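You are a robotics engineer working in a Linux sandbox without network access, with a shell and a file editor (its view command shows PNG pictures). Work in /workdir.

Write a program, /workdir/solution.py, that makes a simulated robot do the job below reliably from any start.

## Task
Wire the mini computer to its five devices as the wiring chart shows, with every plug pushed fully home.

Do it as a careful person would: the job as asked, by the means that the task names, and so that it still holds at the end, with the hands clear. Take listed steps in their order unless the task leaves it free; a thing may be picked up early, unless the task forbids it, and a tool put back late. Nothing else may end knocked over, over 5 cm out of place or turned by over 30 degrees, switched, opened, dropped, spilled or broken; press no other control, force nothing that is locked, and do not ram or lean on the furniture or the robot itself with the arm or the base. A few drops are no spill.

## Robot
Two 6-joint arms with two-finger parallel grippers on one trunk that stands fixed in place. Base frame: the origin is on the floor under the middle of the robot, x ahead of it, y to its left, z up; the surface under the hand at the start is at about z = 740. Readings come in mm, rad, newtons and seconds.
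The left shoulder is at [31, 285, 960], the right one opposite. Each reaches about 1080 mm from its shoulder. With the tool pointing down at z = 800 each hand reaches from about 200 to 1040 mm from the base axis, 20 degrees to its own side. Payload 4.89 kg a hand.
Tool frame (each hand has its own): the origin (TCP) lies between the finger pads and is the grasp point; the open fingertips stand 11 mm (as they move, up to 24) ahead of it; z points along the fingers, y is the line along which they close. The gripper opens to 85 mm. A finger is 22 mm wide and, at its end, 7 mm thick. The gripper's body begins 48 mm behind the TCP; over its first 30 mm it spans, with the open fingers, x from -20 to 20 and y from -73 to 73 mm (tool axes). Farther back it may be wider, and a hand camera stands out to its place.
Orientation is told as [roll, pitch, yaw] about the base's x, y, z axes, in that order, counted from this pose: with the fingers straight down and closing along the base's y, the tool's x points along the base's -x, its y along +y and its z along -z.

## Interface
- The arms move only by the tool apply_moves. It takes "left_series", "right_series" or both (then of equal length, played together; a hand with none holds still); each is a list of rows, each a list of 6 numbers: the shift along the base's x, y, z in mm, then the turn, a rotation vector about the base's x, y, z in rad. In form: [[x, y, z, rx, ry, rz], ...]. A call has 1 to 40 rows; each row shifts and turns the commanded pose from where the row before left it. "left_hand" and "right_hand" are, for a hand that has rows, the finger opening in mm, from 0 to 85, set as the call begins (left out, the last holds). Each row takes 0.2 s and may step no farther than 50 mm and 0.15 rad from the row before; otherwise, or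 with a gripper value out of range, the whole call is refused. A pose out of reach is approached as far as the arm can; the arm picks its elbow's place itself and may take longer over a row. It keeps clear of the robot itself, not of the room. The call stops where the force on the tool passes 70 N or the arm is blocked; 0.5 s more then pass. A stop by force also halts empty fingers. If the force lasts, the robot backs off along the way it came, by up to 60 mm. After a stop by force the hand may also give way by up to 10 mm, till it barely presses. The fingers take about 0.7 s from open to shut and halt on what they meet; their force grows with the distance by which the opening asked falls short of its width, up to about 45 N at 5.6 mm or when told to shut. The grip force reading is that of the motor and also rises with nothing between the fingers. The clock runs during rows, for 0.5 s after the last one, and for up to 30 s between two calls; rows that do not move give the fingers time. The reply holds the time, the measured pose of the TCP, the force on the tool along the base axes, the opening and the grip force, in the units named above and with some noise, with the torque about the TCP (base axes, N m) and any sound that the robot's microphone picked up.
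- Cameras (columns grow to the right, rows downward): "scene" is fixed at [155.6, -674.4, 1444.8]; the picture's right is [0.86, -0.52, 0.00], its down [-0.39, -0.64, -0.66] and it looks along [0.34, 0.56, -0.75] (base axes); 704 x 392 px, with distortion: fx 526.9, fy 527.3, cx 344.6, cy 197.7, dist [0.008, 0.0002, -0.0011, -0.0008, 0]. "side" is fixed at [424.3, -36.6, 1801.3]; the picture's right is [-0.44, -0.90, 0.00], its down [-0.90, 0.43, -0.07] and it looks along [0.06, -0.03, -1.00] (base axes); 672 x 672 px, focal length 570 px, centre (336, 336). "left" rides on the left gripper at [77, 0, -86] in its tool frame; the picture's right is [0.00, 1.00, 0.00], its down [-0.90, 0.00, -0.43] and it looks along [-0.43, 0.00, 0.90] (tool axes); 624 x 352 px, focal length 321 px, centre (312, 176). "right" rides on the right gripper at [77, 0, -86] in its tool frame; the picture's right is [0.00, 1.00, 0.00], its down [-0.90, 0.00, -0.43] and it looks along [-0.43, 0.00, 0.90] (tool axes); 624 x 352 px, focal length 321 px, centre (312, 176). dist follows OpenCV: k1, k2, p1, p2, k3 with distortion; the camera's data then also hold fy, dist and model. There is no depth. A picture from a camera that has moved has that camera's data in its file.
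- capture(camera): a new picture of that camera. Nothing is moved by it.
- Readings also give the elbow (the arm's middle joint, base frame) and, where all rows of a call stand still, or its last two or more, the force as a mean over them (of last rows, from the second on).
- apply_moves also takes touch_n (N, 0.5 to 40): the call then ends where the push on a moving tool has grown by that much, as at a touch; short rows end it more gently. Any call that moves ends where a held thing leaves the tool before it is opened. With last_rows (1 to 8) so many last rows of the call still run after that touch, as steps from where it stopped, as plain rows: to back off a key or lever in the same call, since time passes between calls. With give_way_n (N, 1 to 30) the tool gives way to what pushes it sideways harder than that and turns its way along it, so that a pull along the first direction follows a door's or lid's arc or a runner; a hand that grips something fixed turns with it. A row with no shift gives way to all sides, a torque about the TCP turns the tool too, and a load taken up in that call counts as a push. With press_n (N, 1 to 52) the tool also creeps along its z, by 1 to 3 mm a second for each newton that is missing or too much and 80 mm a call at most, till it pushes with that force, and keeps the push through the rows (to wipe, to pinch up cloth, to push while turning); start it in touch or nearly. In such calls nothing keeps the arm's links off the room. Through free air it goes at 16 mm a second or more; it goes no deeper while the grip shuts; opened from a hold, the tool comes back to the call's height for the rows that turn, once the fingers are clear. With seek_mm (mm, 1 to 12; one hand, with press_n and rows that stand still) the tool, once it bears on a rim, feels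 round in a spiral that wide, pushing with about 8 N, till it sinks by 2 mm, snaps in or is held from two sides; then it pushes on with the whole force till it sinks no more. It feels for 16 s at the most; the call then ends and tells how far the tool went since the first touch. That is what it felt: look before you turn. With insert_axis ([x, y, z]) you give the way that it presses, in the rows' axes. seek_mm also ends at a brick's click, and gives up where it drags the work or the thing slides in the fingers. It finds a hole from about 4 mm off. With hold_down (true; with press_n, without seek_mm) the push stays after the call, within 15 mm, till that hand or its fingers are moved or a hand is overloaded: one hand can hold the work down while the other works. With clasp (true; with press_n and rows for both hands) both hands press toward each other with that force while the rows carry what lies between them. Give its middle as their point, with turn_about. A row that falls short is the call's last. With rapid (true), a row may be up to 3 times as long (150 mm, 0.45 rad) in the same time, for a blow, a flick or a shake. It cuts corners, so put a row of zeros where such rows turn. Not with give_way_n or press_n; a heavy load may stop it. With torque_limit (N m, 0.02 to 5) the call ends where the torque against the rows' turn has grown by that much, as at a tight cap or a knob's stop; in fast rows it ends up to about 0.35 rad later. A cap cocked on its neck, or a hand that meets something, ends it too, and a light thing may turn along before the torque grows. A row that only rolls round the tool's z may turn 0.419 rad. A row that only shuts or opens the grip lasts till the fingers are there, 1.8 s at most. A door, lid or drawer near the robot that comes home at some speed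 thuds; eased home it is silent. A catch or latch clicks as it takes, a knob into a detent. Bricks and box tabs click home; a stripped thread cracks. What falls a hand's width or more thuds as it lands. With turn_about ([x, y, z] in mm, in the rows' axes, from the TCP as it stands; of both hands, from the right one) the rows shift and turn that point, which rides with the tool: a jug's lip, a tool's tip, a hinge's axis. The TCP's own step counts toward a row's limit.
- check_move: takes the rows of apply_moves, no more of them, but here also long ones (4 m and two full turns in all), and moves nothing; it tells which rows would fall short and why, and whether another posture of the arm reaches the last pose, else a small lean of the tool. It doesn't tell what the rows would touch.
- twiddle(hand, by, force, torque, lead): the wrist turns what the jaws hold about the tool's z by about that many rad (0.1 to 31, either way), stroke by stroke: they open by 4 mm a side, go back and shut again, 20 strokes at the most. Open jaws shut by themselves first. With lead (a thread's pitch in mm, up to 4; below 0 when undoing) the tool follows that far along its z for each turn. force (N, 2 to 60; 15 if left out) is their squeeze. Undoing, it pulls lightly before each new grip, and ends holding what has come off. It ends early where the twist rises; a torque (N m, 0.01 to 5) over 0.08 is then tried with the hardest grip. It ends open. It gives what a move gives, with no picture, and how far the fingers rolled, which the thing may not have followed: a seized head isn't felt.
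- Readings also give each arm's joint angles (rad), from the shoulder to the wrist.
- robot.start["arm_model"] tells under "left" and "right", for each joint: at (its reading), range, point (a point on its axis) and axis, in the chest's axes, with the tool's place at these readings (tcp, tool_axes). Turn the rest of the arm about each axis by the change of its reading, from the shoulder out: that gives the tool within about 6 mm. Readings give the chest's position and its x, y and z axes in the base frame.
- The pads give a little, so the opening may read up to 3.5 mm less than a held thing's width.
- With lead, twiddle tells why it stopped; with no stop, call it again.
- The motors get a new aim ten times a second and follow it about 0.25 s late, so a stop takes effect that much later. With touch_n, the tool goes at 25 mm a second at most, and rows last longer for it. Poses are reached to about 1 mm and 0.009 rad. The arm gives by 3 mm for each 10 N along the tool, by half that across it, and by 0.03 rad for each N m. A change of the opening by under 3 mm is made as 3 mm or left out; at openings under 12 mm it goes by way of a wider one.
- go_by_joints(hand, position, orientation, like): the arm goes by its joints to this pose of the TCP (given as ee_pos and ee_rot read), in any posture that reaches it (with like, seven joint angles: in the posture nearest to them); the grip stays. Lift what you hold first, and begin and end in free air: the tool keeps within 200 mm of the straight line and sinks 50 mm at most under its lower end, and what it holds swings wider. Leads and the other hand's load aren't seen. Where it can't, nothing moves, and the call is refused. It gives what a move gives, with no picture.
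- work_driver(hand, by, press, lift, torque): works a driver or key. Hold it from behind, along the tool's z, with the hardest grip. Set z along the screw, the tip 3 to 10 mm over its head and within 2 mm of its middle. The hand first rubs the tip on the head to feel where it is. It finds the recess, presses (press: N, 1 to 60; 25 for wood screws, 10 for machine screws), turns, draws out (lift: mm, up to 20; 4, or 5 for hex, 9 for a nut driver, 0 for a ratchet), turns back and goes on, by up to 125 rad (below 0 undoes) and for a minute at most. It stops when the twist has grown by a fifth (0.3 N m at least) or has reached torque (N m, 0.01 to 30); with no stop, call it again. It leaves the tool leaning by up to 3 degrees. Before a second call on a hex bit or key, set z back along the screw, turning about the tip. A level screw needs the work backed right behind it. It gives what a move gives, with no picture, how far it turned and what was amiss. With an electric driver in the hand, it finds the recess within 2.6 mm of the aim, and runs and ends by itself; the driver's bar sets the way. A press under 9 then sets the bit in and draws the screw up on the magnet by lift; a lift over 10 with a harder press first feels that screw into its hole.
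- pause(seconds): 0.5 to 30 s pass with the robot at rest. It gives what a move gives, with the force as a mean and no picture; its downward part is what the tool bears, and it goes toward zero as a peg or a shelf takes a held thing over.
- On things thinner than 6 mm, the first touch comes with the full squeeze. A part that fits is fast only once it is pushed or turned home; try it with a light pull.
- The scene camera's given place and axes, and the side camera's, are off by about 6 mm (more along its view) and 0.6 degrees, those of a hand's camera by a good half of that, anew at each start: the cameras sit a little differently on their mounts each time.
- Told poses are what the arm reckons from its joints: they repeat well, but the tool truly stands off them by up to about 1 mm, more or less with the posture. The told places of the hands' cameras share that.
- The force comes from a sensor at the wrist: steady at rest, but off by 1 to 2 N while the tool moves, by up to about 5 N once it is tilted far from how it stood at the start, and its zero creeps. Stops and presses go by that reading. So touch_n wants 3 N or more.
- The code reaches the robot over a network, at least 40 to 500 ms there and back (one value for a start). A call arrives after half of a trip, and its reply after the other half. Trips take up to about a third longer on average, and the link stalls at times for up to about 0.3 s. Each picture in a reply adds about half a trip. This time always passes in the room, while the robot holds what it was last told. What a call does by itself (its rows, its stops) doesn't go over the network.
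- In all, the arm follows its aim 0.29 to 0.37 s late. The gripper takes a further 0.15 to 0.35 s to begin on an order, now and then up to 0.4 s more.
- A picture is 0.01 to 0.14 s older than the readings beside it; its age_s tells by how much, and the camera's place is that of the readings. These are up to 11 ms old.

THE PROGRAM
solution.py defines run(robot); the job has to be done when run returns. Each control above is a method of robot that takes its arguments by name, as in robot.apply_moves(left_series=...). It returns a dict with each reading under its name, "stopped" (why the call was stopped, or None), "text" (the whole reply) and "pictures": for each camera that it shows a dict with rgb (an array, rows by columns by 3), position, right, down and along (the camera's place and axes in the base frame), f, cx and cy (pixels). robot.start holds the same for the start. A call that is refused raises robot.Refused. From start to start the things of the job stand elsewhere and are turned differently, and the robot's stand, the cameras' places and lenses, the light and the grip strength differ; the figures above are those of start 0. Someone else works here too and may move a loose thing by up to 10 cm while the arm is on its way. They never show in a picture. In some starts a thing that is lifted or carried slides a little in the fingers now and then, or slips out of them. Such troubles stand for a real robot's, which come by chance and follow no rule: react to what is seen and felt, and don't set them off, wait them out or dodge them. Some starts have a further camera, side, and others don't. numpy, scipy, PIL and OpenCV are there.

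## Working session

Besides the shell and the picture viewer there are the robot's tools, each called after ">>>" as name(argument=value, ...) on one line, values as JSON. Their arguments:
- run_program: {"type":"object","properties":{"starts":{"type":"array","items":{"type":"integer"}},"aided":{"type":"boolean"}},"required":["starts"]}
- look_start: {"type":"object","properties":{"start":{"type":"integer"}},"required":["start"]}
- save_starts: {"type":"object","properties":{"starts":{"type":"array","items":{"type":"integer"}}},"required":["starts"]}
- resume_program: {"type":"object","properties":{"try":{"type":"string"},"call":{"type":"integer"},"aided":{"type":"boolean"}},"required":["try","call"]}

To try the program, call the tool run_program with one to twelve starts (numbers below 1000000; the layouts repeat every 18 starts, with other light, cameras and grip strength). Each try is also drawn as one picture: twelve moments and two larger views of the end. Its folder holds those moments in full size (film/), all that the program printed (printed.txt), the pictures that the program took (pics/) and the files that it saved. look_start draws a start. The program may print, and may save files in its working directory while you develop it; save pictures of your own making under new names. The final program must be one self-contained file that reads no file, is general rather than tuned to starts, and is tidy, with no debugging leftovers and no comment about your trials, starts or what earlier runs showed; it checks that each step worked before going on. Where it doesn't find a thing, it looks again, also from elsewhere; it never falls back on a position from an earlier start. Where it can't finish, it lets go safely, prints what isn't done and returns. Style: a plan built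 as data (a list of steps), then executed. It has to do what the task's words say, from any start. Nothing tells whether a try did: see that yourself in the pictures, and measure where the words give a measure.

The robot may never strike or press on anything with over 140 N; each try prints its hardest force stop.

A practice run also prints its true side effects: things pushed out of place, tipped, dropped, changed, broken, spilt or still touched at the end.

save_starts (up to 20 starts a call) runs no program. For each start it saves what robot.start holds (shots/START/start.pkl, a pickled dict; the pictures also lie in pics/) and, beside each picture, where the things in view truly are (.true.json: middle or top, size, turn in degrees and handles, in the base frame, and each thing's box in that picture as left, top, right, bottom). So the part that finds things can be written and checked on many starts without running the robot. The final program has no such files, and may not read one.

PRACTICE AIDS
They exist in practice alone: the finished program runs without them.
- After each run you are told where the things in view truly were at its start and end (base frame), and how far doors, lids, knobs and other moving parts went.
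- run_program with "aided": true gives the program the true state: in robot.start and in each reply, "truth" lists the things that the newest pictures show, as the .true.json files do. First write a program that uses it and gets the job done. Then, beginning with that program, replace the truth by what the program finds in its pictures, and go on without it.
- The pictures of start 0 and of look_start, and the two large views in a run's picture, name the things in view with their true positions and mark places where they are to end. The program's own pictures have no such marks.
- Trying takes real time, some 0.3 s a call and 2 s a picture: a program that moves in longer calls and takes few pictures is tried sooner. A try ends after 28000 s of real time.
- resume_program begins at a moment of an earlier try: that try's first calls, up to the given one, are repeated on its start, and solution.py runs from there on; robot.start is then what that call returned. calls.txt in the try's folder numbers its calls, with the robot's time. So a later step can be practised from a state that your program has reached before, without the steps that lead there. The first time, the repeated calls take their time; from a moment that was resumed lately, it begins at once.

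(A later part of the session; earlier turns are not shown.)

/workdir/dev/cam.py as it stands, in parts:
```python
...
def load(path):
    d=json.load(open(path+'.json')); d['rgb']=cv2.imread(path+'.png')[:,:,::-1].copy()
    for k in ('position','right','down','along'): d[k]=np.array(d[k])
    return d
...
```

>>> run_program(starts=[4000,4001,4002,4003,4004,4005,4006,4007,4008,4009,4010,4011])

```text
start 4000: the program ran to its end; ended at 1050 s after 417 calls; force stops 0; side effects: none; picture: runs/019_start4000/film.png
truly, at the start (base frame, mm): blue network lead middle [354.0, 148.0, 743.0]; blue network plug middle [462.0, 228.0, 746.0], turned -72.0 degrees; blue network plug middle [488.0, 148.0, 746.0], turned -72.0 degrees; black power lead middle [266.0, -31.0, 742.0]; black power plug middle [391.0, 12.0, 746.0], turned -90.0 degrees; black power plug middle [392.0, -72.0, 746.0], turned -90.0 degrees; white disk lead middle [374.0, -31.0, 744.0]; white disk plug middle [494.0, 18.0, 745.0], turned -86.0 degrees; white disk plug middle [500.0, -66.0, 745.0], turned -86.0 degrees; red screen lead middle [378.0, -189.0, 743.0]; red screen plug middle [498.0, -137.0, 746.0], turned -86.0 degrees; red screen plug middle [503.0, -221.0, 746.0], turned -86.0 degrees; green sound lead middle [279.0, -300.0, 742.0]; green sound plug middle [393.0, -230.0, 745.0], turned -76.0 degrees; green sound plug middle [413.0, -311.0, 745.0], turned -76.0 degrees; wiring chart middle [813.0, -55.0, 943.0], turned -90.0 degrees
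truly, at the end (base frame, mm): blue network lead middle [426.0, 91.0, 758.0]; blue network plug middle [542.0, 205.0, 774.0], turned -90.0 degrees; blue network plug middle [542.0, -20.0, 774.0], turned -90.0 degrees; black power lead middle [418.0, 73.0, 753.0]; black power plug middle [541.0, 110.0, 774.0], turned -89.0 degrees; black power plug middle [541.0, 20.0, 774.0], turned -90.0 degrees; white disk lead middle [419.0, -182.0, 754.0]; white disk plug middle [540.0, -140.0, 774.0], turned -90.0 degrees; white disk plug middle [541.0, -220.0, 774.0], turned -90.0 degrees; red screen lead middle [451.0, -225.0, 755.0]; red screen plug middle [540.0, -60.0, 774.0], turned -89.0 degrees; red screen plug middle [540.0, -389.0, 774.0], turned -91.0 degrees; green sound lead middle [424.0, -203.0, 757.0]; green sound plug middle [543.0, -100.0, 774.0], turned -90.0 degrees; green sound plug middle [543.0, -310.0, 774.0], turned -90.0 degrees
black lead: something is in the fingers' way
black lead: something is in the fingers' way
black lead: something is in the fingers' way
white lead: no loose plug was in view
white lead: something is in the fingers' way
All ten plugs are home.

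start 4001: the program ran to its end; ended at 765 s after 284 calls; force stops 0; side effects: none; picture: runs/019_start4001/film.png
truly, at the start (base frame, mm): blue network lead middle [265.0, 195.0, 742.0]; blue network plug middle [398.0, 213.0, 746.0], turned -101.0 degrees; blue network plug middle [383.0, 131.0, 746.0], turned -101.0 degrees; black power lead middle [383.0, 78.0, 746.0]; black power plug middle [469.0, 171.0, 746.0], turned -58.0 degrees; black power plug middle [513.0, 99.0, 746.0], turned -58.0 degrees; white disk lead middle [370.0, -43.0, 742.0]; white disk plug middle [483.0, 20.0, 745.0], turned -87.0 degrees; white disk plug middle [503.0, -62.0, 745.0], turned -78.0 degrees; red screen lead middle [277.0, -60.0, 743.0]; red screen plug middle [400.0, -29.0, 746.0], turned -95.0 degrees; red screen plug middle [404.0, -104.0, 746.0], turned -89.0 degrees; green sound lead middle [346.0, -371.0, 742.0]; green sound plug middle [445.0, -280.0, 745.0], turned -66.0 degrees; green sound plug middle [480.0, -357.0, 745.0], turned -66.0 degrees; wiring chart middle [814.0, -10.0, 943.0], turned -90.0 degrees
truly, at the end (base frame, mm): blue network lead middle [426.0, 141.0, 757.0]; blue network plug middle [542.0, 255.0, 774.0], turned -90.0 degrees; blue network plug middle [542.0, 30.0, 774.0], turned -90.0 degrees; black power lead middle [420.0, 124.0, 758.0]; black power plug middle [541.0, 160.0, 774.0], turned -90.0 degrees; black power plug middle [541.0, 70.0, 774.0], turned -90.0 degrees; white disk lead middle [418.0, -115.0, 756.0]; white disk plug middle [540.0, -90.0, 774.0], turned -90.0 degrees; white disk plug middle [540.0, -170.0, 774.0], turned -90.0 degrees; red screen lead middle [457.0, -161.0,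 762.0]; red screen plug middle [540.0, -10.0, 774.0], turned -89.0 degrees; red screen plug middle [540.0, -339.0, 774.0], turned -93.0 degrees; green sound lead middle [424.0, -153.0, 758.0]; green sound plug middle [543.0, -50.0, 774.0], turned -90.0 degrees; green sound plug middle [543.0, -260.0, 774.0], turned -90.0 degrees
All ten plugs are home.

start 4002: the program ran to its end; ended at 635 s after 272 calls; force stops 0; side effects: none; picture: runs/019_start4002/film.png
truly, at the start (base frame, mm): blue network lead middle [260.0, 202.0, 742.0]; blue network plug middle [366.0, 290.0, 746.0], turned -67.0 degrees; blue network plug middle [390.0, 209.0, 746.0], turned -65.0 degrees; black power lead middle [373.0, 110.0, 742.0]; black power plug middle [481.0, 175.0, 746.0], turned -71.0 degrees; black power plug middle [509.0, 95.0, 746.0], turned -71.0 degrees; white disk lead middle [307.0, 13.0, 742.0]; white disk plug middle [427.0, 69.0, 745.0], turned -84.0 degrees; white disk plug middle [436.0, -14.0, 745.0], turned -84.0 degrees; red screen lead middle [337.0, -99.0, 743.0]; red screen plug middle [470.0, -99.0, 746.0], turned -109.0 degrees; red screen plug middle [443.0, -179.0, 746.0], turned -109.0 degrees; green sound lead middle [349.0, -262.0, 742.0]; green sound plug middle [477.0, -220.0, 745.0], turned -90.0 degrees; green sound plug middle [477.0, -304.0, 745.0], turned -90.0 degrees; wiring chart middle [814.0, -10.0, 943.0], turned -90.0 degrees
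truly, at the end (base frame, mm): blue network lead middle [426.0, 141.0, 758.0]; blue network plug middle [542.0, 255.0, 774.0], turned -90.0 degrees; blue network plug middle [542.0, 30.0, 774.0], turned -90.0 degrees; black power lead middle [419.0, 131.0, 754.0]; black power plug middle [541.0, 160.0, 774.0], turned -90.0 degrees; black power plug middle [541.0, 70.0, 774.0], turned -90.0 degrees; white disk lead middle [426.0, -94.0, 756.0]; white disk plug middle [540.0, -90.0, 774.0], turned -90.0 degrees; white disk plug middle [540.0, -170.0, 774.0], turned -90.0 degrees; red screen lead middle [452.0, -169.0, 760.0]; red screen plug middle [540.0, -10.0, 774.0], turned -90.0 degrees; red screen plug middle [540.0, -340.0, 774.0], turned -91.0 degrees; green sound lead middle [428.0, -172.0, 758.0]; green sound plug middle [543.0, -50.0, 774.0], turned -89.0 degrees; green sound plug middle [543.0, -260.0, 774.0], turned -90.0 degrees
All ten plugs are home.

start 4003: the program ran to its end; ended at 784 s after 337 calls; force stops 0; side effects: none; picture: runs/019_start4003/film.png
truly, at the start (base frame, mm): blue network lead middle [347.0, 158.0, 743.0]; blue network plug middle [458.0, 233.0, 746.0], turned -74.0 degrees; blue network plug middle [480.0, 152.0, 746.0], turned -74.0 degrees; black power lead middle [430.0, 128.0, 746.0]; black power plug middle [559.0, 123.0, 746.0], turned -111.0 degrees; black power plug middle [529.0, 44.0, 746.0], turned -111.0 degrees; white disk lead middle [361.0, -92.0, 742.0]; white disk plug middle [487.0, -51.0, 745.0], turned -91.0 degrees; white disk plug middle [486.0, -135.0, 745.0], turned -91.0 degrees; red screen lead middle [359.0, -237.0, 743.0]; red screen plug middle [474.0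, -177.0, 746.0], turned -79.0 degrees; red screen plug middle [490.0, -249.0, 746.0], turned -79.0 degrees; green sound lead middle [360.0, -271.0, 744.0]; green sound plug middle [494.0, -307.0, 745.0], turned -111.0 degrees; green sound plug middle [439.0, -373.0, 745.0], turned -128.0 degrees; wiring chart middle [864.0, -60.0, 943.0], turned -90.0 degrees
truly, at the end (base frame, mm): blue network lead middle [476.0, 95.0, 756.0]; blue network plug middle [592.0, 205.0, 774.0], turned -90.0 degrees; blue network plug middle [592.0, -20.0, 774.0], turned -90.0 degrees; black power lead middle [475.0, 82.0, 761.0]; black power plug middle [591.0, 110.0, 774.0], turned -90.0 degrees; black power plug middle [591.0, 20.0, 774.0], turned -90.0 degrees; white disk lead middle [468.0, -191.0, 754.0]; white disk plug middle [591.0, -140.0, 774.0], turned -90.0 degrees; white disk plug middle [590.0, -220.0, 773.0], turned -89.0 degrees; red screen lead middle [501.0, -225.0, 756.0]; red screen plug middle [590.0, -60.0, 774.0], turned -90.0 degrees; red screen plug middle [590.0, -390.0, 774.0], turned -91.0 degrees; green sound lead middle [474.0, -203.0, 758.0]; green sound plug middle [593.0, -100.0, 774.0], turned -90.0 degrees; green sound plug middle [593.0, -310.0, 774.0], turned -90.0 degrees
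green lead: something is in the fingers' way
All ten plugs are home.

start 4004: the program ran to its end; ended at 737 s after 287 calls; force stops 0; side effects: none; picture: runs/019_start4004/film.png
truly, at the start (base frame, mm): blue network lead middle [279.0, 263.0, 743.0]; blue network plug middle [395.0, 329.0, 746.0], turned -79.0 degrees; blue network plug middle [412.0, 247.0, 746.0], turned -79.0 degrees; black power lead middle [326.0, 99.0, 743.0]; black power plug middle [447.0, 151.0, 746.0], turned -85.0 degrees; black power plug middle [454.0, 68.0, 746.0], turned -85.0 degrees; white disk lead middle [356.0, -102.0, 742.0]; white disk plug middle [469.0, -33.0, 745.0], turned -77.0 degrees; white disk plug middle [488.0, -115.0, 745.0], turned -77.0 degrees; red screen lead middle [278.0, -89.0, 743.0]; red screen plug middle [386.0, -13.0, 746.0], turned -73.0 degrees; red screen plug middle [411.0, -93.0, 746.0], turned -73.0 degrees; green sound lead middle [295.0, -351.0, 742.0]; green sound plug middle [368.0, -239.0, 745.0], turned -51.0 degrees; green sound plug middle [421.0, -304.0, 745.0], turned -51.0 degrees; wiring chart middle [814.0, -10.0, 943.0], turned -90.0 degrees
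truly, at the end (base frame, mm): blue network lead middle [426.0, 141.0, 758.0]; blue network plug middle [542.0, 255.0, 774.0], turned -90.0 degrees; blue network plug middle [542.0, 30.0, 774.0], turned -91.0 degrees; black power lead middle [418.0, 125.0, 754.0]; black power plug middle [541.0, 160.0, 774.0], turned -90.0 degrees; black power plug middle [541.0, 70.0, 774.0], turned -90.0 degrees; white disk lead middle [418.0, -143.0, 754.0]; white disk plug middle [540.0, -90.0, 774.0], turned -90.0 degrees; white disk plug middle [540.0, -170.0, 774.0], turned -90.0 degrees; red screen lead middle [449.0, -174.0, 759.0]; red screen plug middle [540.0, -10.0, 774.0], turned -90.0 degrees; red screen plug middle [540.0, -339.0, 774.0], turned -92.0 degrees; green sound lead middle [424.0, -154.0, 758.0]; green sound plug middle [543.0, -50.0, 774.0], turned -90.0 degrees; green sound plug middle [543.0, -260.0, 774.0], turned -90.0 degrees
All ten plugs are home.

start 4005: the program ran to its end; ended at 684 s after 287 calls; force stops 0; side effects: none; picture: runs/019_start4005/film.png
truly, at the start (base frame, mm): blue network lead middle [276.0, 210.0, 739.0]; blue network plug middle [409.0, 208.0, 746.0], turned -109.0 degrees; blue network plug middle [383.0, 129.0, 747.0], turned -110.0 degrees; black power lead middle [408.0, 143.0, 743.0]; black power plug middle [540.0, 160.0, 746.0], turned -101.0 degrees; black power plug middle [524.0, 78.0, 746.0], turned -101.0 degrees; white disk lead middle [426.0, -14.0, 742.0]; white disk plug middle [549.0, 35.0, 745.0], turned -87.0 degrees; white disk plug middle [554.0, -49.0, 745.0], turned -87.0 degrees; red screen lead middle [406.0, -68.0, 743.0]; red screen plug middle [522.0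, -7.0, 746.0], turned -81.0 degrees; red screen plug middle [537.0, -90.0, 746.0], turned -80.0 degrees; green sound lead middle [430.0, -238.0, 742.0]; green sound plug middle [563.0, -260.0, 745.0], turned -118.0 degrees; green sound plug middle [524.0, -334.0, 745.0], turned -118.0 degrees; wiring chart middle [864.0, -10.0, 943.0], turned -90.0 degrees
truly, at the end (base frame, mm): blue network lead middle [476.0, 142.0, 758.0]; blue network plug middle [592.0, 255.0, 774.0], turned -90.0 degrees; blue network plug middle [592.0, 31.0, 774.0], turned -91.0 degrees; black power lead middle [468.0, 127.0, 754.0]; black power plug middle [591.0, 160.0, 774.0], turned -90.0 degrees; black power plug middle [591.0, 70.0, 774.0], turned -90.0 degrees; white disk lead middle [467.0, -125.0, 755.0]; white disk plug middle [590.0, -90.0, 774.0], turned -90.0 degrees; white disk plug middle [590.0, -170.0, 774.0], turned -90.0 degrees; red screen lead middle [500.0, -171.0, 760.0]; red screen plug middle [590.0, -10.0, 774.0], turned -89.0 degrees; red screen plug middle [590.0, -339.0, 774.0], turned -91.0 degrees; green sound lead middle [476.0, -163.0, 758.0]; green sound plug middle [593.0, -50.0, 774.0], turned -89.0 degrees; green sound plug middle [593.0, -260.0, 773.0], turned -90.0 degrees
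All ten plugs are home.

start 4006: the program ran to its end; ended at 681 s after 287 calls; force stops 0; side effects: none; picture: runs/019_start4006/film.png
truly, at the start (base frame, mm): blue network lead middle [368.0, 350.0, 743.0]; blue network plug middle [498.0, 380.0, 746.0], turned -95.0 degrees; blue network plug middle [491.0, 297.0, 746.0], turned -95.0 degrees; black power lead middle [338.0, 148.0, 743.0]; black power plug middle [468.0, 170.0, 746.0], turned -99.0 degrees; black power plug middle [455.0, 87.0, 746.0], turned -99.0 degrees; white disk lead middle [353.0, 5.0, 742.0]; white disk plug middle [482.0, 36.0, 745.0], turned -94.0 degrees; white disk plug middle [473.0, -47.0, 745.0], turned -94.0 degrees; red screen lead middle [275.0, -112.0, 742.0]; red screen plug middle [397.0, -118.0, 746.0], turned -109.0 degrees; red screen plug middle [393.0, -177.0, 746.0], turned -115.0 degrees; green sound lead middle [291.0, -278.0, 742.0]; green sound plug middle [426.0, -274.0, 745.0], turned -107.0 degrees; green sound plug middle [402.0, -355.0, 745.0], turned -107.0 degrees; wiring chart middle [814.0, -10.0, 943.0], turned -90.0 degrees
truly, at the end (base frame, mm): blue network lead middle [426.0, 142.0, 758.0]; blue network plug middle [542.0, 255.0, 774.0], turned -90.0 degrees; blue network plug middle [542.0, 30.0, 774.0], turned -91.0 degrees; black power lead middle [417.0, 110.0, 754.0]; black power plug middle [541.0, 160.0, 774.0], turned -90.0 degrees; black power plug middle [541.0, 70.0, 773.0], turned -90.0 degrees; white disk lead middle [418.0, -140.0, 755.0]; white disk plug middle [540.0, -90.0, 774.0], turned -90.0 degrees; white disk plug middle [540.0, -170.0, 774.0], turned -90.0 degrees; red screen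 lead middle [451.0, -175.0, 756.0]; red screen plug middle [540.0, -10.0, 774.0], turned -90.0 degrees; red screen plug middle [540.0, -340.0, 774.0], turned -90.0 degrees; green sound lead middle [424.0, -153.0, 758.0]; green sound plug middle [543.0, -50.0, 774.0], turned -90.0 degrees; green sound plug middle [543.0, -260.0, 773.0], turned -90.0 degrees
All ten plugs are home.

start 4007: the program ran to its end; ended at 933 s after 367 calls; force stops 0; side effects: none; picture: runs/019_start4007/film.png
truly, at the start (base frame, mm): blue network lead middle [322.0, 333.0, 743.0]; blue network plug middle [455.0, 346.0, 746.0], turned -103.0 degrees; blue network plug middle [437.0, 264.0, 746.0], turned -103.0 degrees; black power lead middle [329.0, 224.0, 743.0]; black power plug middle [461.0, 215.0, 746.0], turned -112.0 degrees; black power plug middle [429.0, 138.0, 746.0], turned -112.0 degrees; white disk lead middle [364.0, 26.0, 747.0]; white disk plug middle [489.0, 49.0, 745.0], turned -97.0 degrees; white disk plug middle [478.0, -34.0, 745.0], turned -97.0 degrees; red screen lead middle [280.0, -3.0, 742.0]; red screen plug middle [399.0, 55.0, 746.0], turned -83.0 degrees; red screen plug middle [409.0, -29.0, 746.0], turned -83.0 degrees; green sound lead middle [368.0, -278.0, 742.0]; green sound plug middle [502.0, -269.0, 745.0], turned -104.0 degrees; green sound plug middle [482.0, -350.0, 745.0], turned -104.0 degrees; wiring chart middle [814.0, 40.0, 943.0], turned -90.0 degrees
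truly, at the end (base frame, mm): blue network lead middle [426.0, 191.0, 758.0]; blue network plug middle [542.0, 305.0, 774.0], turned -90.0 degrees; blue network plug middle [542.0, 80.0, 774.0], turned -90.0 degrees; black power lead middle [417.0, 160.0, 754.0]; black power plug middle [541.0, 210.0, 773.0], turned -90.0 degrees; black power plug middle [540.0, 120.0, 773.0], turned -90.0 degrees; white disk lead middle [423.0, -78.0, 757.0]; white disk plug middle [540.0, -40.0, 774.0], turned -90.0 degrees; white disk plug middle [540.0, -120.0, 774.0], turned -90.0 degrees; red screen lead middle [451.0, -124.0, 756.0]; red screen plug middle [540.0, 40.0, 774.0], turned -90.0 degrees; red screen plug middle [540.0, -289.0, 775.0], turned -92.0 degrees; green sound lead middle [424.0, -104.0, 757.0]; green sound plug middle [543.0, 0.0, 774.0], turned -90.0 degrees; green sound plug middle [543.0, -210.0, 773.0], turned -90.0 degrees
red lead: its cord can't be taken
red lead: something is in the fingers' way
green lead: something is in the fingers' way
All ten plugs are home.

start 4008: the program ran to its end; ended at 890 s after 352 calls; force stops 0; side effects: none; picture: runs/019_start4008/film.png
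truly, at the start (base frame, mm): blue network lead middle [263.0, 188.0, 743.0]; blue network plug middle [380.0, 274.0, 746.0], turned -68.0 degrees; blue network plug middle [385.0, 184.0, 746.0], turned -64.0 degrees; black power lead middle [345.0, 163.0, 743.0]; black power plug middle [473.0, 227.0, 746.0], turned -80.0 degrees; black power plug middle [464.0, 146.0, 746.0], turned -77.0 degrees; white disk lead middle [357.0, 72.0, 743.0]; white disk plug middle [479.0, 89.0, 745.0], turned -102.0 degrees; white disk plug middle [481.0, 7.0, 745.0], turned -103.0 degrees; red screen lead middle [308.0, -22.0, 743.0]; red screen plug middle [437.0, -50.0, 746.0], turned -121.0 degrees; red screen plug middle [394.0, -122.0, 746.0], turned -121.0 degrees; green sound lead middle [336.0, -177.0, 742.0]; green sound plug middle [471.0, -182.0, 745.0], turned -110.0 degrees; green sound plug middle [442.0, -261.0, 745.0], turned -110.0 degrees; wiring chart middle [814.0, 40.0, 943.0], turned -90.0 degrees
truly, at the end (base frame, mm): blue network lead middle [426.0, 191.0, 756.0]; blue network plug middle [542.0, 305.0, 774.0], turned -90.0 degrees; blue network plug middle [542.0, 80.0, 774.0], turned -90.0 degrees; black power lead middle [469.0, 90.0, 768.0]; black power plug middle [540.0, 209.0, 774.0], turned -88.0 degrees; black power plug middle [540.0, 120.0, 773.0], turned -89.0 degrees; white disk lead middle [429.0, -38.0, 756.0]; white disk plug middle [540.0, -40.0, 774.0], turned -91.0 degrees; white disk plug middle [540.0, -120.0, 774.0], turned -90.0 degrees; red screen lead middle [451.0, -121.0, 760.0]; red screen plug middle [540.0, 40.0, 774.0], turned -89.0 degrees; red screen plug middle [540.0, -290.0, 774.0], turned -91.0 degrees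; green sound lead middle [427.0, -119.0, 757.0]; green sound plug middle [543.0, 0.0, 774.0], turned -89.0 degrees; green sound plug middle [543.0, -210.0, 774.0], turned -90.0 degrees
white lead: something is in the fingers' way
blue lead: something is in the fingers' way
All ten plugs are home.

start 4009: the program ran to its end; ended at 668 s after 275 calls; force stops 0; side effects: none; picture: runs/019_start4009/film.png
truly, at the start (base frame, mm): blue network lead middle [356.0, 365.0, 743.0]; blue network plug middle [490.0, 367.0, 746.0], turned -108.0 degrees; blue network plug middle [464.0, 287.0, 746.0], turned -108.0 degrees; black power lead middle [307.0, 56.0, 742.0]; black power plug middle [389.0, 160.0, 746.0], turned -57.0 degrees; black power plug middle [435.0, 89.0, 746.0], turned -57.0 degrees; white disk lead middle [365.0, 97.0, 746.0]; white disk plug middle [503.0, 115.0, 745.0], turned -113.0 degrees; white disk plug middle [470.0, 37.0, 745.0], turned -113.0 degrees; red screen lead middle [311.0, -101.0, 743.0]; red screen plug middle [412.0, -17.0, 746.0], turned -69.0 degrees; red screen plug middle [443.0, -95.0, 746.0], turned -69.0 degrees; green sound lead middle [262.0, -236.0, 742.0]; green sound plug middle [397.0, -235.0, 745.0], turned -107.0 degrees; green sound plug middle [371.0, -315.0, 745.0], turned -107.0 degrees; wiring chart middle [814.0, -10.0, 943.0], turned -90.0 degrees
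truly, at the end (base frame, mm): blue network lead middle [426.0, 141.0, 758.0]; blue network plug middle [542.0, 255.0, 774.0], turned -90.0 degrees; blue network plug middle [542.0, 30.0, 774.0], turned -90.0 degrees; black power lead middle [417.0, 108.0, 754.0]; black power plug middle [540.0, 160.0, 773.0], turned -90.0 degrees; black power plug middle [540.0, 70.0, 773.0], turned -90.0 degrees; white disk lead middle [424.0, -161.0, 756.0]; white disk plug middle [540.0, -90.0, 774.0], turned -90.0 degrees; white disk plug middle [540.0, -170.0, 774.0], turned -90.0 degrees; red screen lead middle [451.0, -175.0, 756.0]; red screen plug middle [540.0, -10.0, 774.0], turned -90.0 degrees; red screen plug middle [540.0, -340.0, 774.0], turned -90.0 degrees; green sound lead middle [424.0, -154.0, 758.0]; green sound plug middle [543.0, -50.0, 774.0], turned -90.0 degrees; green sound plug middle [543.0, -260.0, 774.0], turned -90.0 degrees
All ten plugs are home.

start 4010: the program ran to its end; ended at 650 s after 260 calls; force stops 0; side effects: none; picture: runs/019_start4010/film.png
truly, at the start (base frame, mm): blue network lead middle [276.0, 279.0, 743.0]; blue network plug middle [393.0, 345.0, 746.0], turned -79.0 degrees; blue network plug middle [409.0, 261.0, 747.0], turned -78.0 degrees; black power lead middle [319.0, 228.0, 743.0]; black power plug middle [446.0, 190.0, 746.0], turned -125.0 degrees; black power plug middle [398.0, 122.0, 746.0], turned -125.0 degrees; white disk lead middle [384.0, -62.0, 742.0]; white disk plug middle [506.0, -12.0, 745.0], turned -86.0 degrees; white disk plug middle [512.0, -96.0, 745.0], turned -86.0 degrees; red screen lead middle [273.0, -46.0, 743.0]; red screen plug middle [385.0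, 33.0, 746.0], turned -73.0 degrees; red screen plug middle [401.0, -54.0, 746.0], turned -70.0 degrees; green sound lead middle [369.0, -172.0, 742.0]; green sound plug middle [504.0, -163.0, 745.0], turned -104.0 degrees; green sound plug middle [483.0, -245.0, 745.0], turned -104.0 degrees; wiring chart middle [814.0, 40.0, 943.0], turned -90.0 degrees
truly, at the end (base frame, mm): blue network lead middle [426.0, 190.0, 757.0]; blue network plug middle [542.0, 305.0, 774.0], turned -90.0 degrees; blue network plug middle [542.0, 80.0, 774.0], turned -90.0 degrees; black power lead middle [417.0, 166.0, 755.0]; black power plug middle [541.0, 210.0, 773.0], turned -91.0 degrees; black power plug middle [541.0, 120.0, 774.0], turned -90.0 degrees; white disk lead middle [418.0, -94.0, 754.0]; white disk plug middle [540.0, -40.0, 774.0], turned -90.0 degrees; white disk plug middle [540.0, -120.0, 774.0], turned -90.0 degrees; red screen lead middle [449.0, -125.0, 762.0]; red screen plug middle [540.0, 40.0, 774.0], turned -89.0 degrees; red screen plug middle [540.0, -290.0, 774.0], turned -91.0 degrees; green sound lead middle [424.0, -104.0, 756.0]; green sound plug middle [543.0, 0.0, 774.0], turned -90.0 degrees; green sound plug middle [543.0, -210.0, 774.0], turned -90.0 degrees
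All ten plugs are home.

start 4011: the program ran to its end; ended at 784 s after 325 calls; force stops 0; side effects: none; picture: runs/019_start4011/film.png
truly, at the start (base frame, mm): blue network lead middle [360.0, 292.0, 742.0]; blue network plug middle [488.0, 334.0, 746.0], turned -90.0 degrees; blue network plug middle [488.0, 250.0, 746.0], turned -90.0 degrees; black power lead middle [351.0, 131.0, 742.0]; black power plug middle [482.0, 189.0, 746.0], turned -83.0 degrees; black power plug middle [469.0, 78.0, 746.0], turned -92.0 degrees; white disk lead middle [480.0, 70.0, 742.0]; white disk plug middle [605.0, 107.0, 745.0], turned -93.0 degrees; white disk plug middle [607.0, 24.0, 745.0], turned -93.0 degrees; red screen lead middle [441.0, -105.0, 743.0]; red screen plug middle [549.0, -29.0, 746.0], turned -73.0 degrees; red screen plug middle [573.0, -109.0, 746.0], turned -73.0 degrees; green sound lead middle [429.0, -234.0, 742.0]; green sound plug middle [549.0, -172.0, 745.0], turned -81.0 degrees; green sound plug middle [562.0, -255.0, 745.0], turned -81.0 degrees; wiring chart middle [914.0, 90.0, 943.0], turned -90.0 degrees
truly, at the end (base frame, mm): blue network lead middle [526.0, 243.0, 758.0]; blue network plug middle [642.0, 355.0, 774.0], turned -90.0 degrees; blue network plug middle [642.0, 130.0, 774.0], turned -90.0 degrees; black power lead middle [532.0, 170.0, 776.0]; black power plug middle [640.0, 260.0, 774.0], turned -89.0 degrees; black power plug middle [641.0, 170.0, 774.0], turned -90.0 degrees; white disk lead middle [517.0, -29.0, 754.0]; white disk plug middle [640.0, 10.0, 774.0], turned -90.0 degrees; white disk plug middle [640.0, -70.0, 774.0], turned -90.0 degrees; red screen lead middle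 [550.0, -76.0, 759.0]; red screen plug middle [640.0, 90.0, 774.0], turned -89.0 degrees; red screen plug middle [640.0, -239.0, 774.0], turned -90.0 degrees; green sound lead middle [524.0, -52.0, 758.0]; green sound plug middle [643.0, 50.0, 774.0], turned -90.0 degrees; green sound plug middle [643.0, -160.0, 774.0], turned -90.0 degrees
blue lead: something is in the fingers' way
All ten plugs are home.
```

```bash
cd /workdir; cmp solution.py runs/019_start4011/solution.py && echo same; cp -r src src_v5; cp solution.py tmp/final_v5.py; ls runs/019_start4011/pics | tail -4; cat runs/019_start4011/printed.txt; cut -d' ' -f4- runs/019_start*/calls.txt | sort | uniq -c | sort -rn | head; python3 - <<'E'
import glob,cv2,numpy as np
rows=[]
for s in (4008,4011,4000):
    f=sorted(glob.glob(f'/workdir/runs/019_start{s}/pics/*.png'),key=lambda p:int(p.split('/')[-1].split('_')[0]))[-10:]
    ims=[cv2.imread(f[k])[::-1,::-1].copy() for k in (1,2,6,5)]
    ims=[cv2.resize(i[:, 60:564],None,fx=0.8,fy=0.8,interpolation=cv2.INTER_AREA) for i in ims]
    cv2.putText(ims[0],str(s),(4,16),0,0.5,(0,255,255),1)
    rows.append(np.hstack(ims))
cv2.imwrite('/workdir/tmp/m.png',np.vstack(rows))
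E
```

```text
same
370_right.json
370_right.png
372_right.json
372_right.png
blue lead: something is in the fingers' way
All ten plugs are home.
   2697 apply_moves
    827 capture
    226 check_move
```

View /workdir/tmp/m.png

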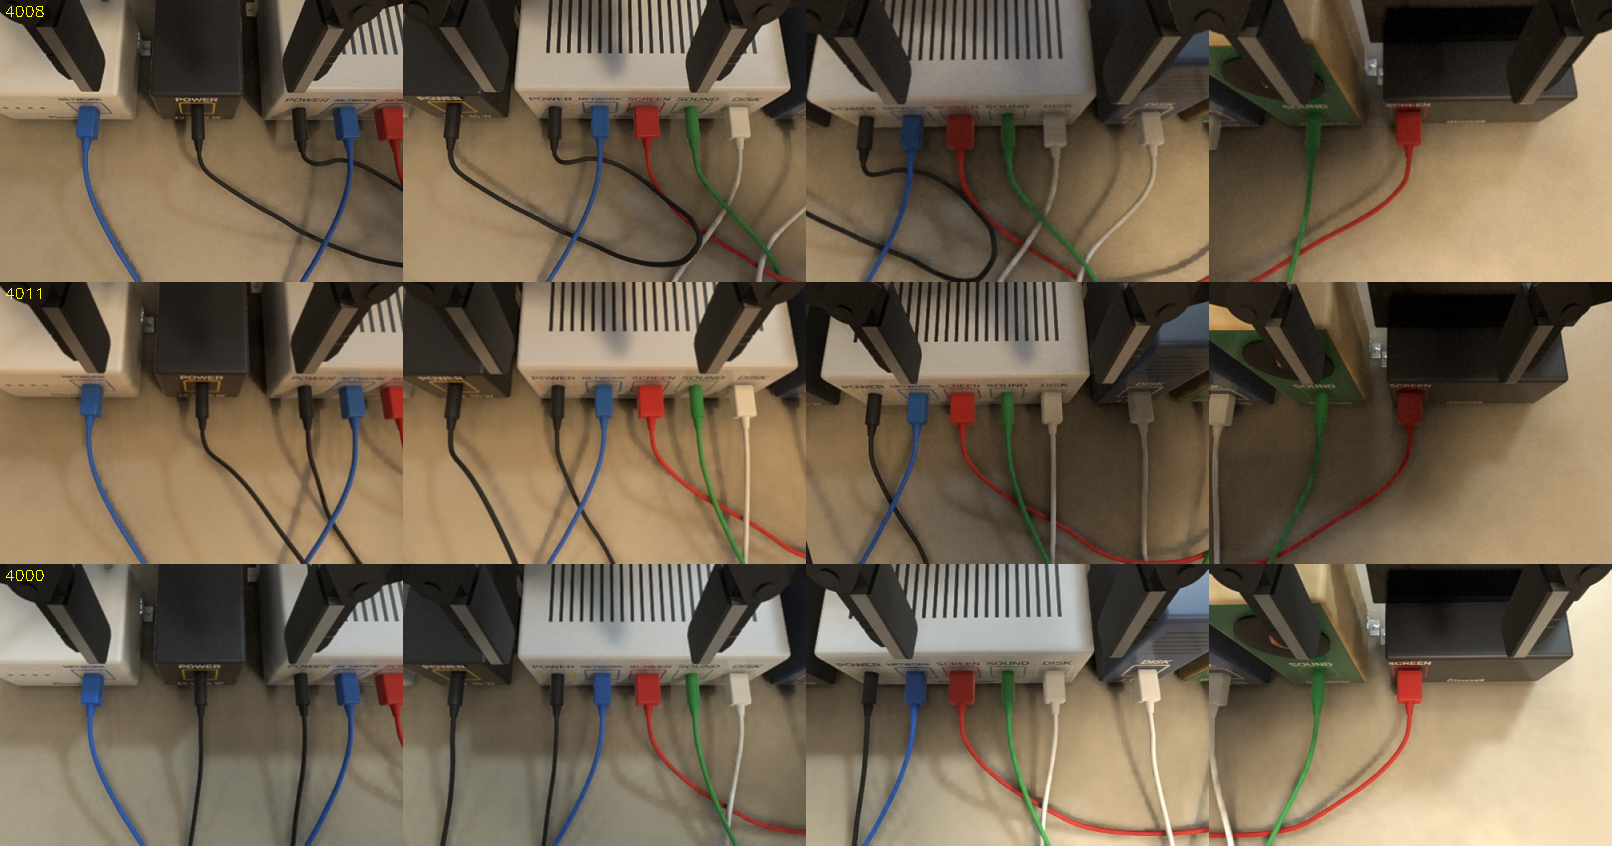

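```bash
cd /workdir; grep -c -i "left the tool\|slipped\|thud\|pop" runs/016_*/log.txt runs/017_*/log.txt | grep -v ":0"; echo "slips listed above"; grep -l "lead:" runs/019_*/printed.txt | wc -l; cat runs/019_*/printed.txt | sed 's/^[a-z]* lead: //' | sort | uniq -c; ls shots | wc -l; python3 - <<'E'
import glob,cv2,json,numpy as np
ims={}
for d in glob.glob('/workdir/shots/*'):
    s=int(d.split('/')[-1].replace('start',''))
    p=glob.glob(d+'/pics/*scene.png')[0]; T=json.load(open(p.replace('.png','.true.json')))
    T=T if isinstance(T,list) else next(v for v in T.values() if isinstance(v,list))
    c=[t for t in T if t['name']=='wiring chart']
    if not c: continue
    l,t,r,b=map(int,c[0]['box']); im=cv2.imread(p)[max(t,0):b,max(l,0):r]
    im=cv2.resize(im,(260,230)); cv2.putText(im,str(s%18),(4,16),0,0.5,(0,255,255),1); ims[s%18]=im
L=[ims.get(k,np.zeros((230,260,3),np.uint8)) for k in range(18)]
cv2.imwrite('/workdir/tmp/m.png',np.vstack([np.hstack(L[k:k+6]) for k in (0,6,12)]))
E
```

```text
slips listed above
5
     12 All ten plugs are home.
      1 its cord can't be taken
      1 no loose plug was in view
     10 something is in the fingers' way
18
```

View /workdir/tmp/m.png

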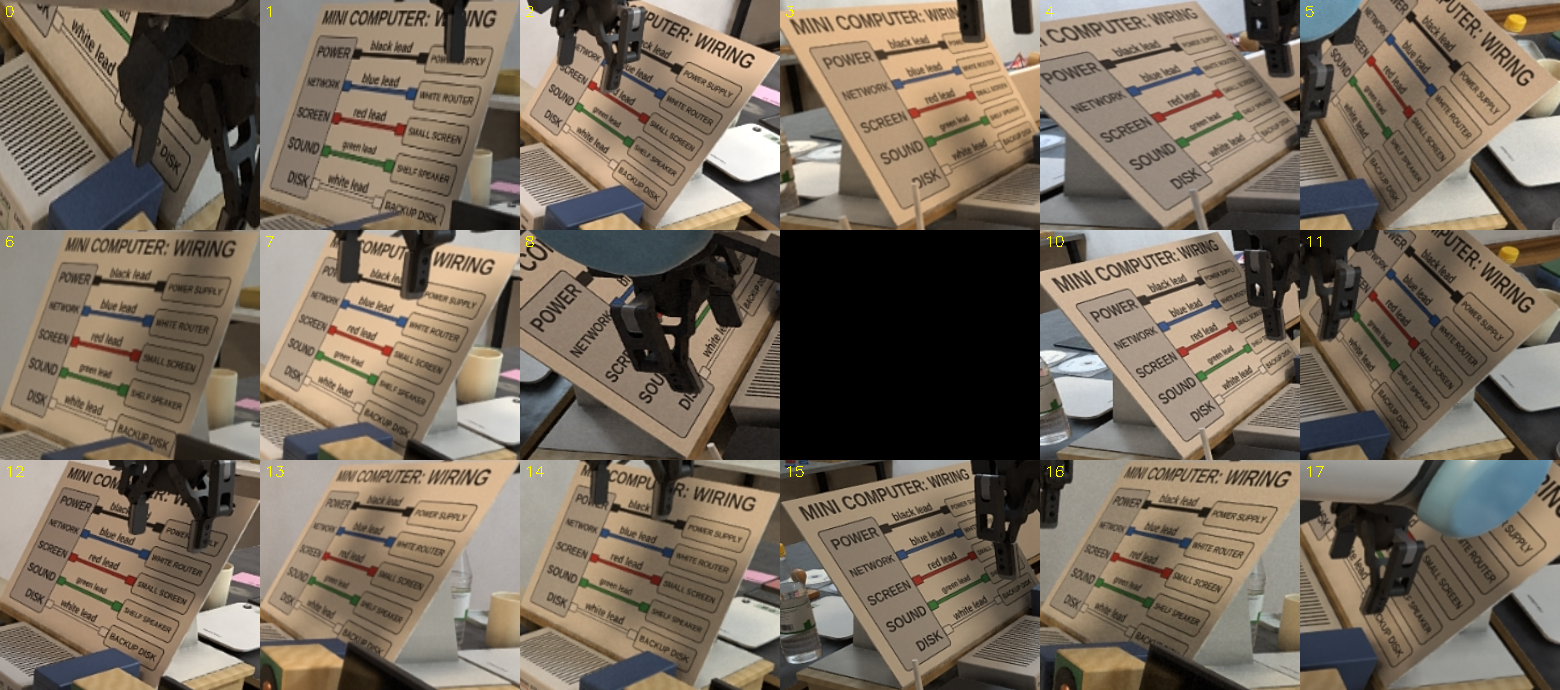

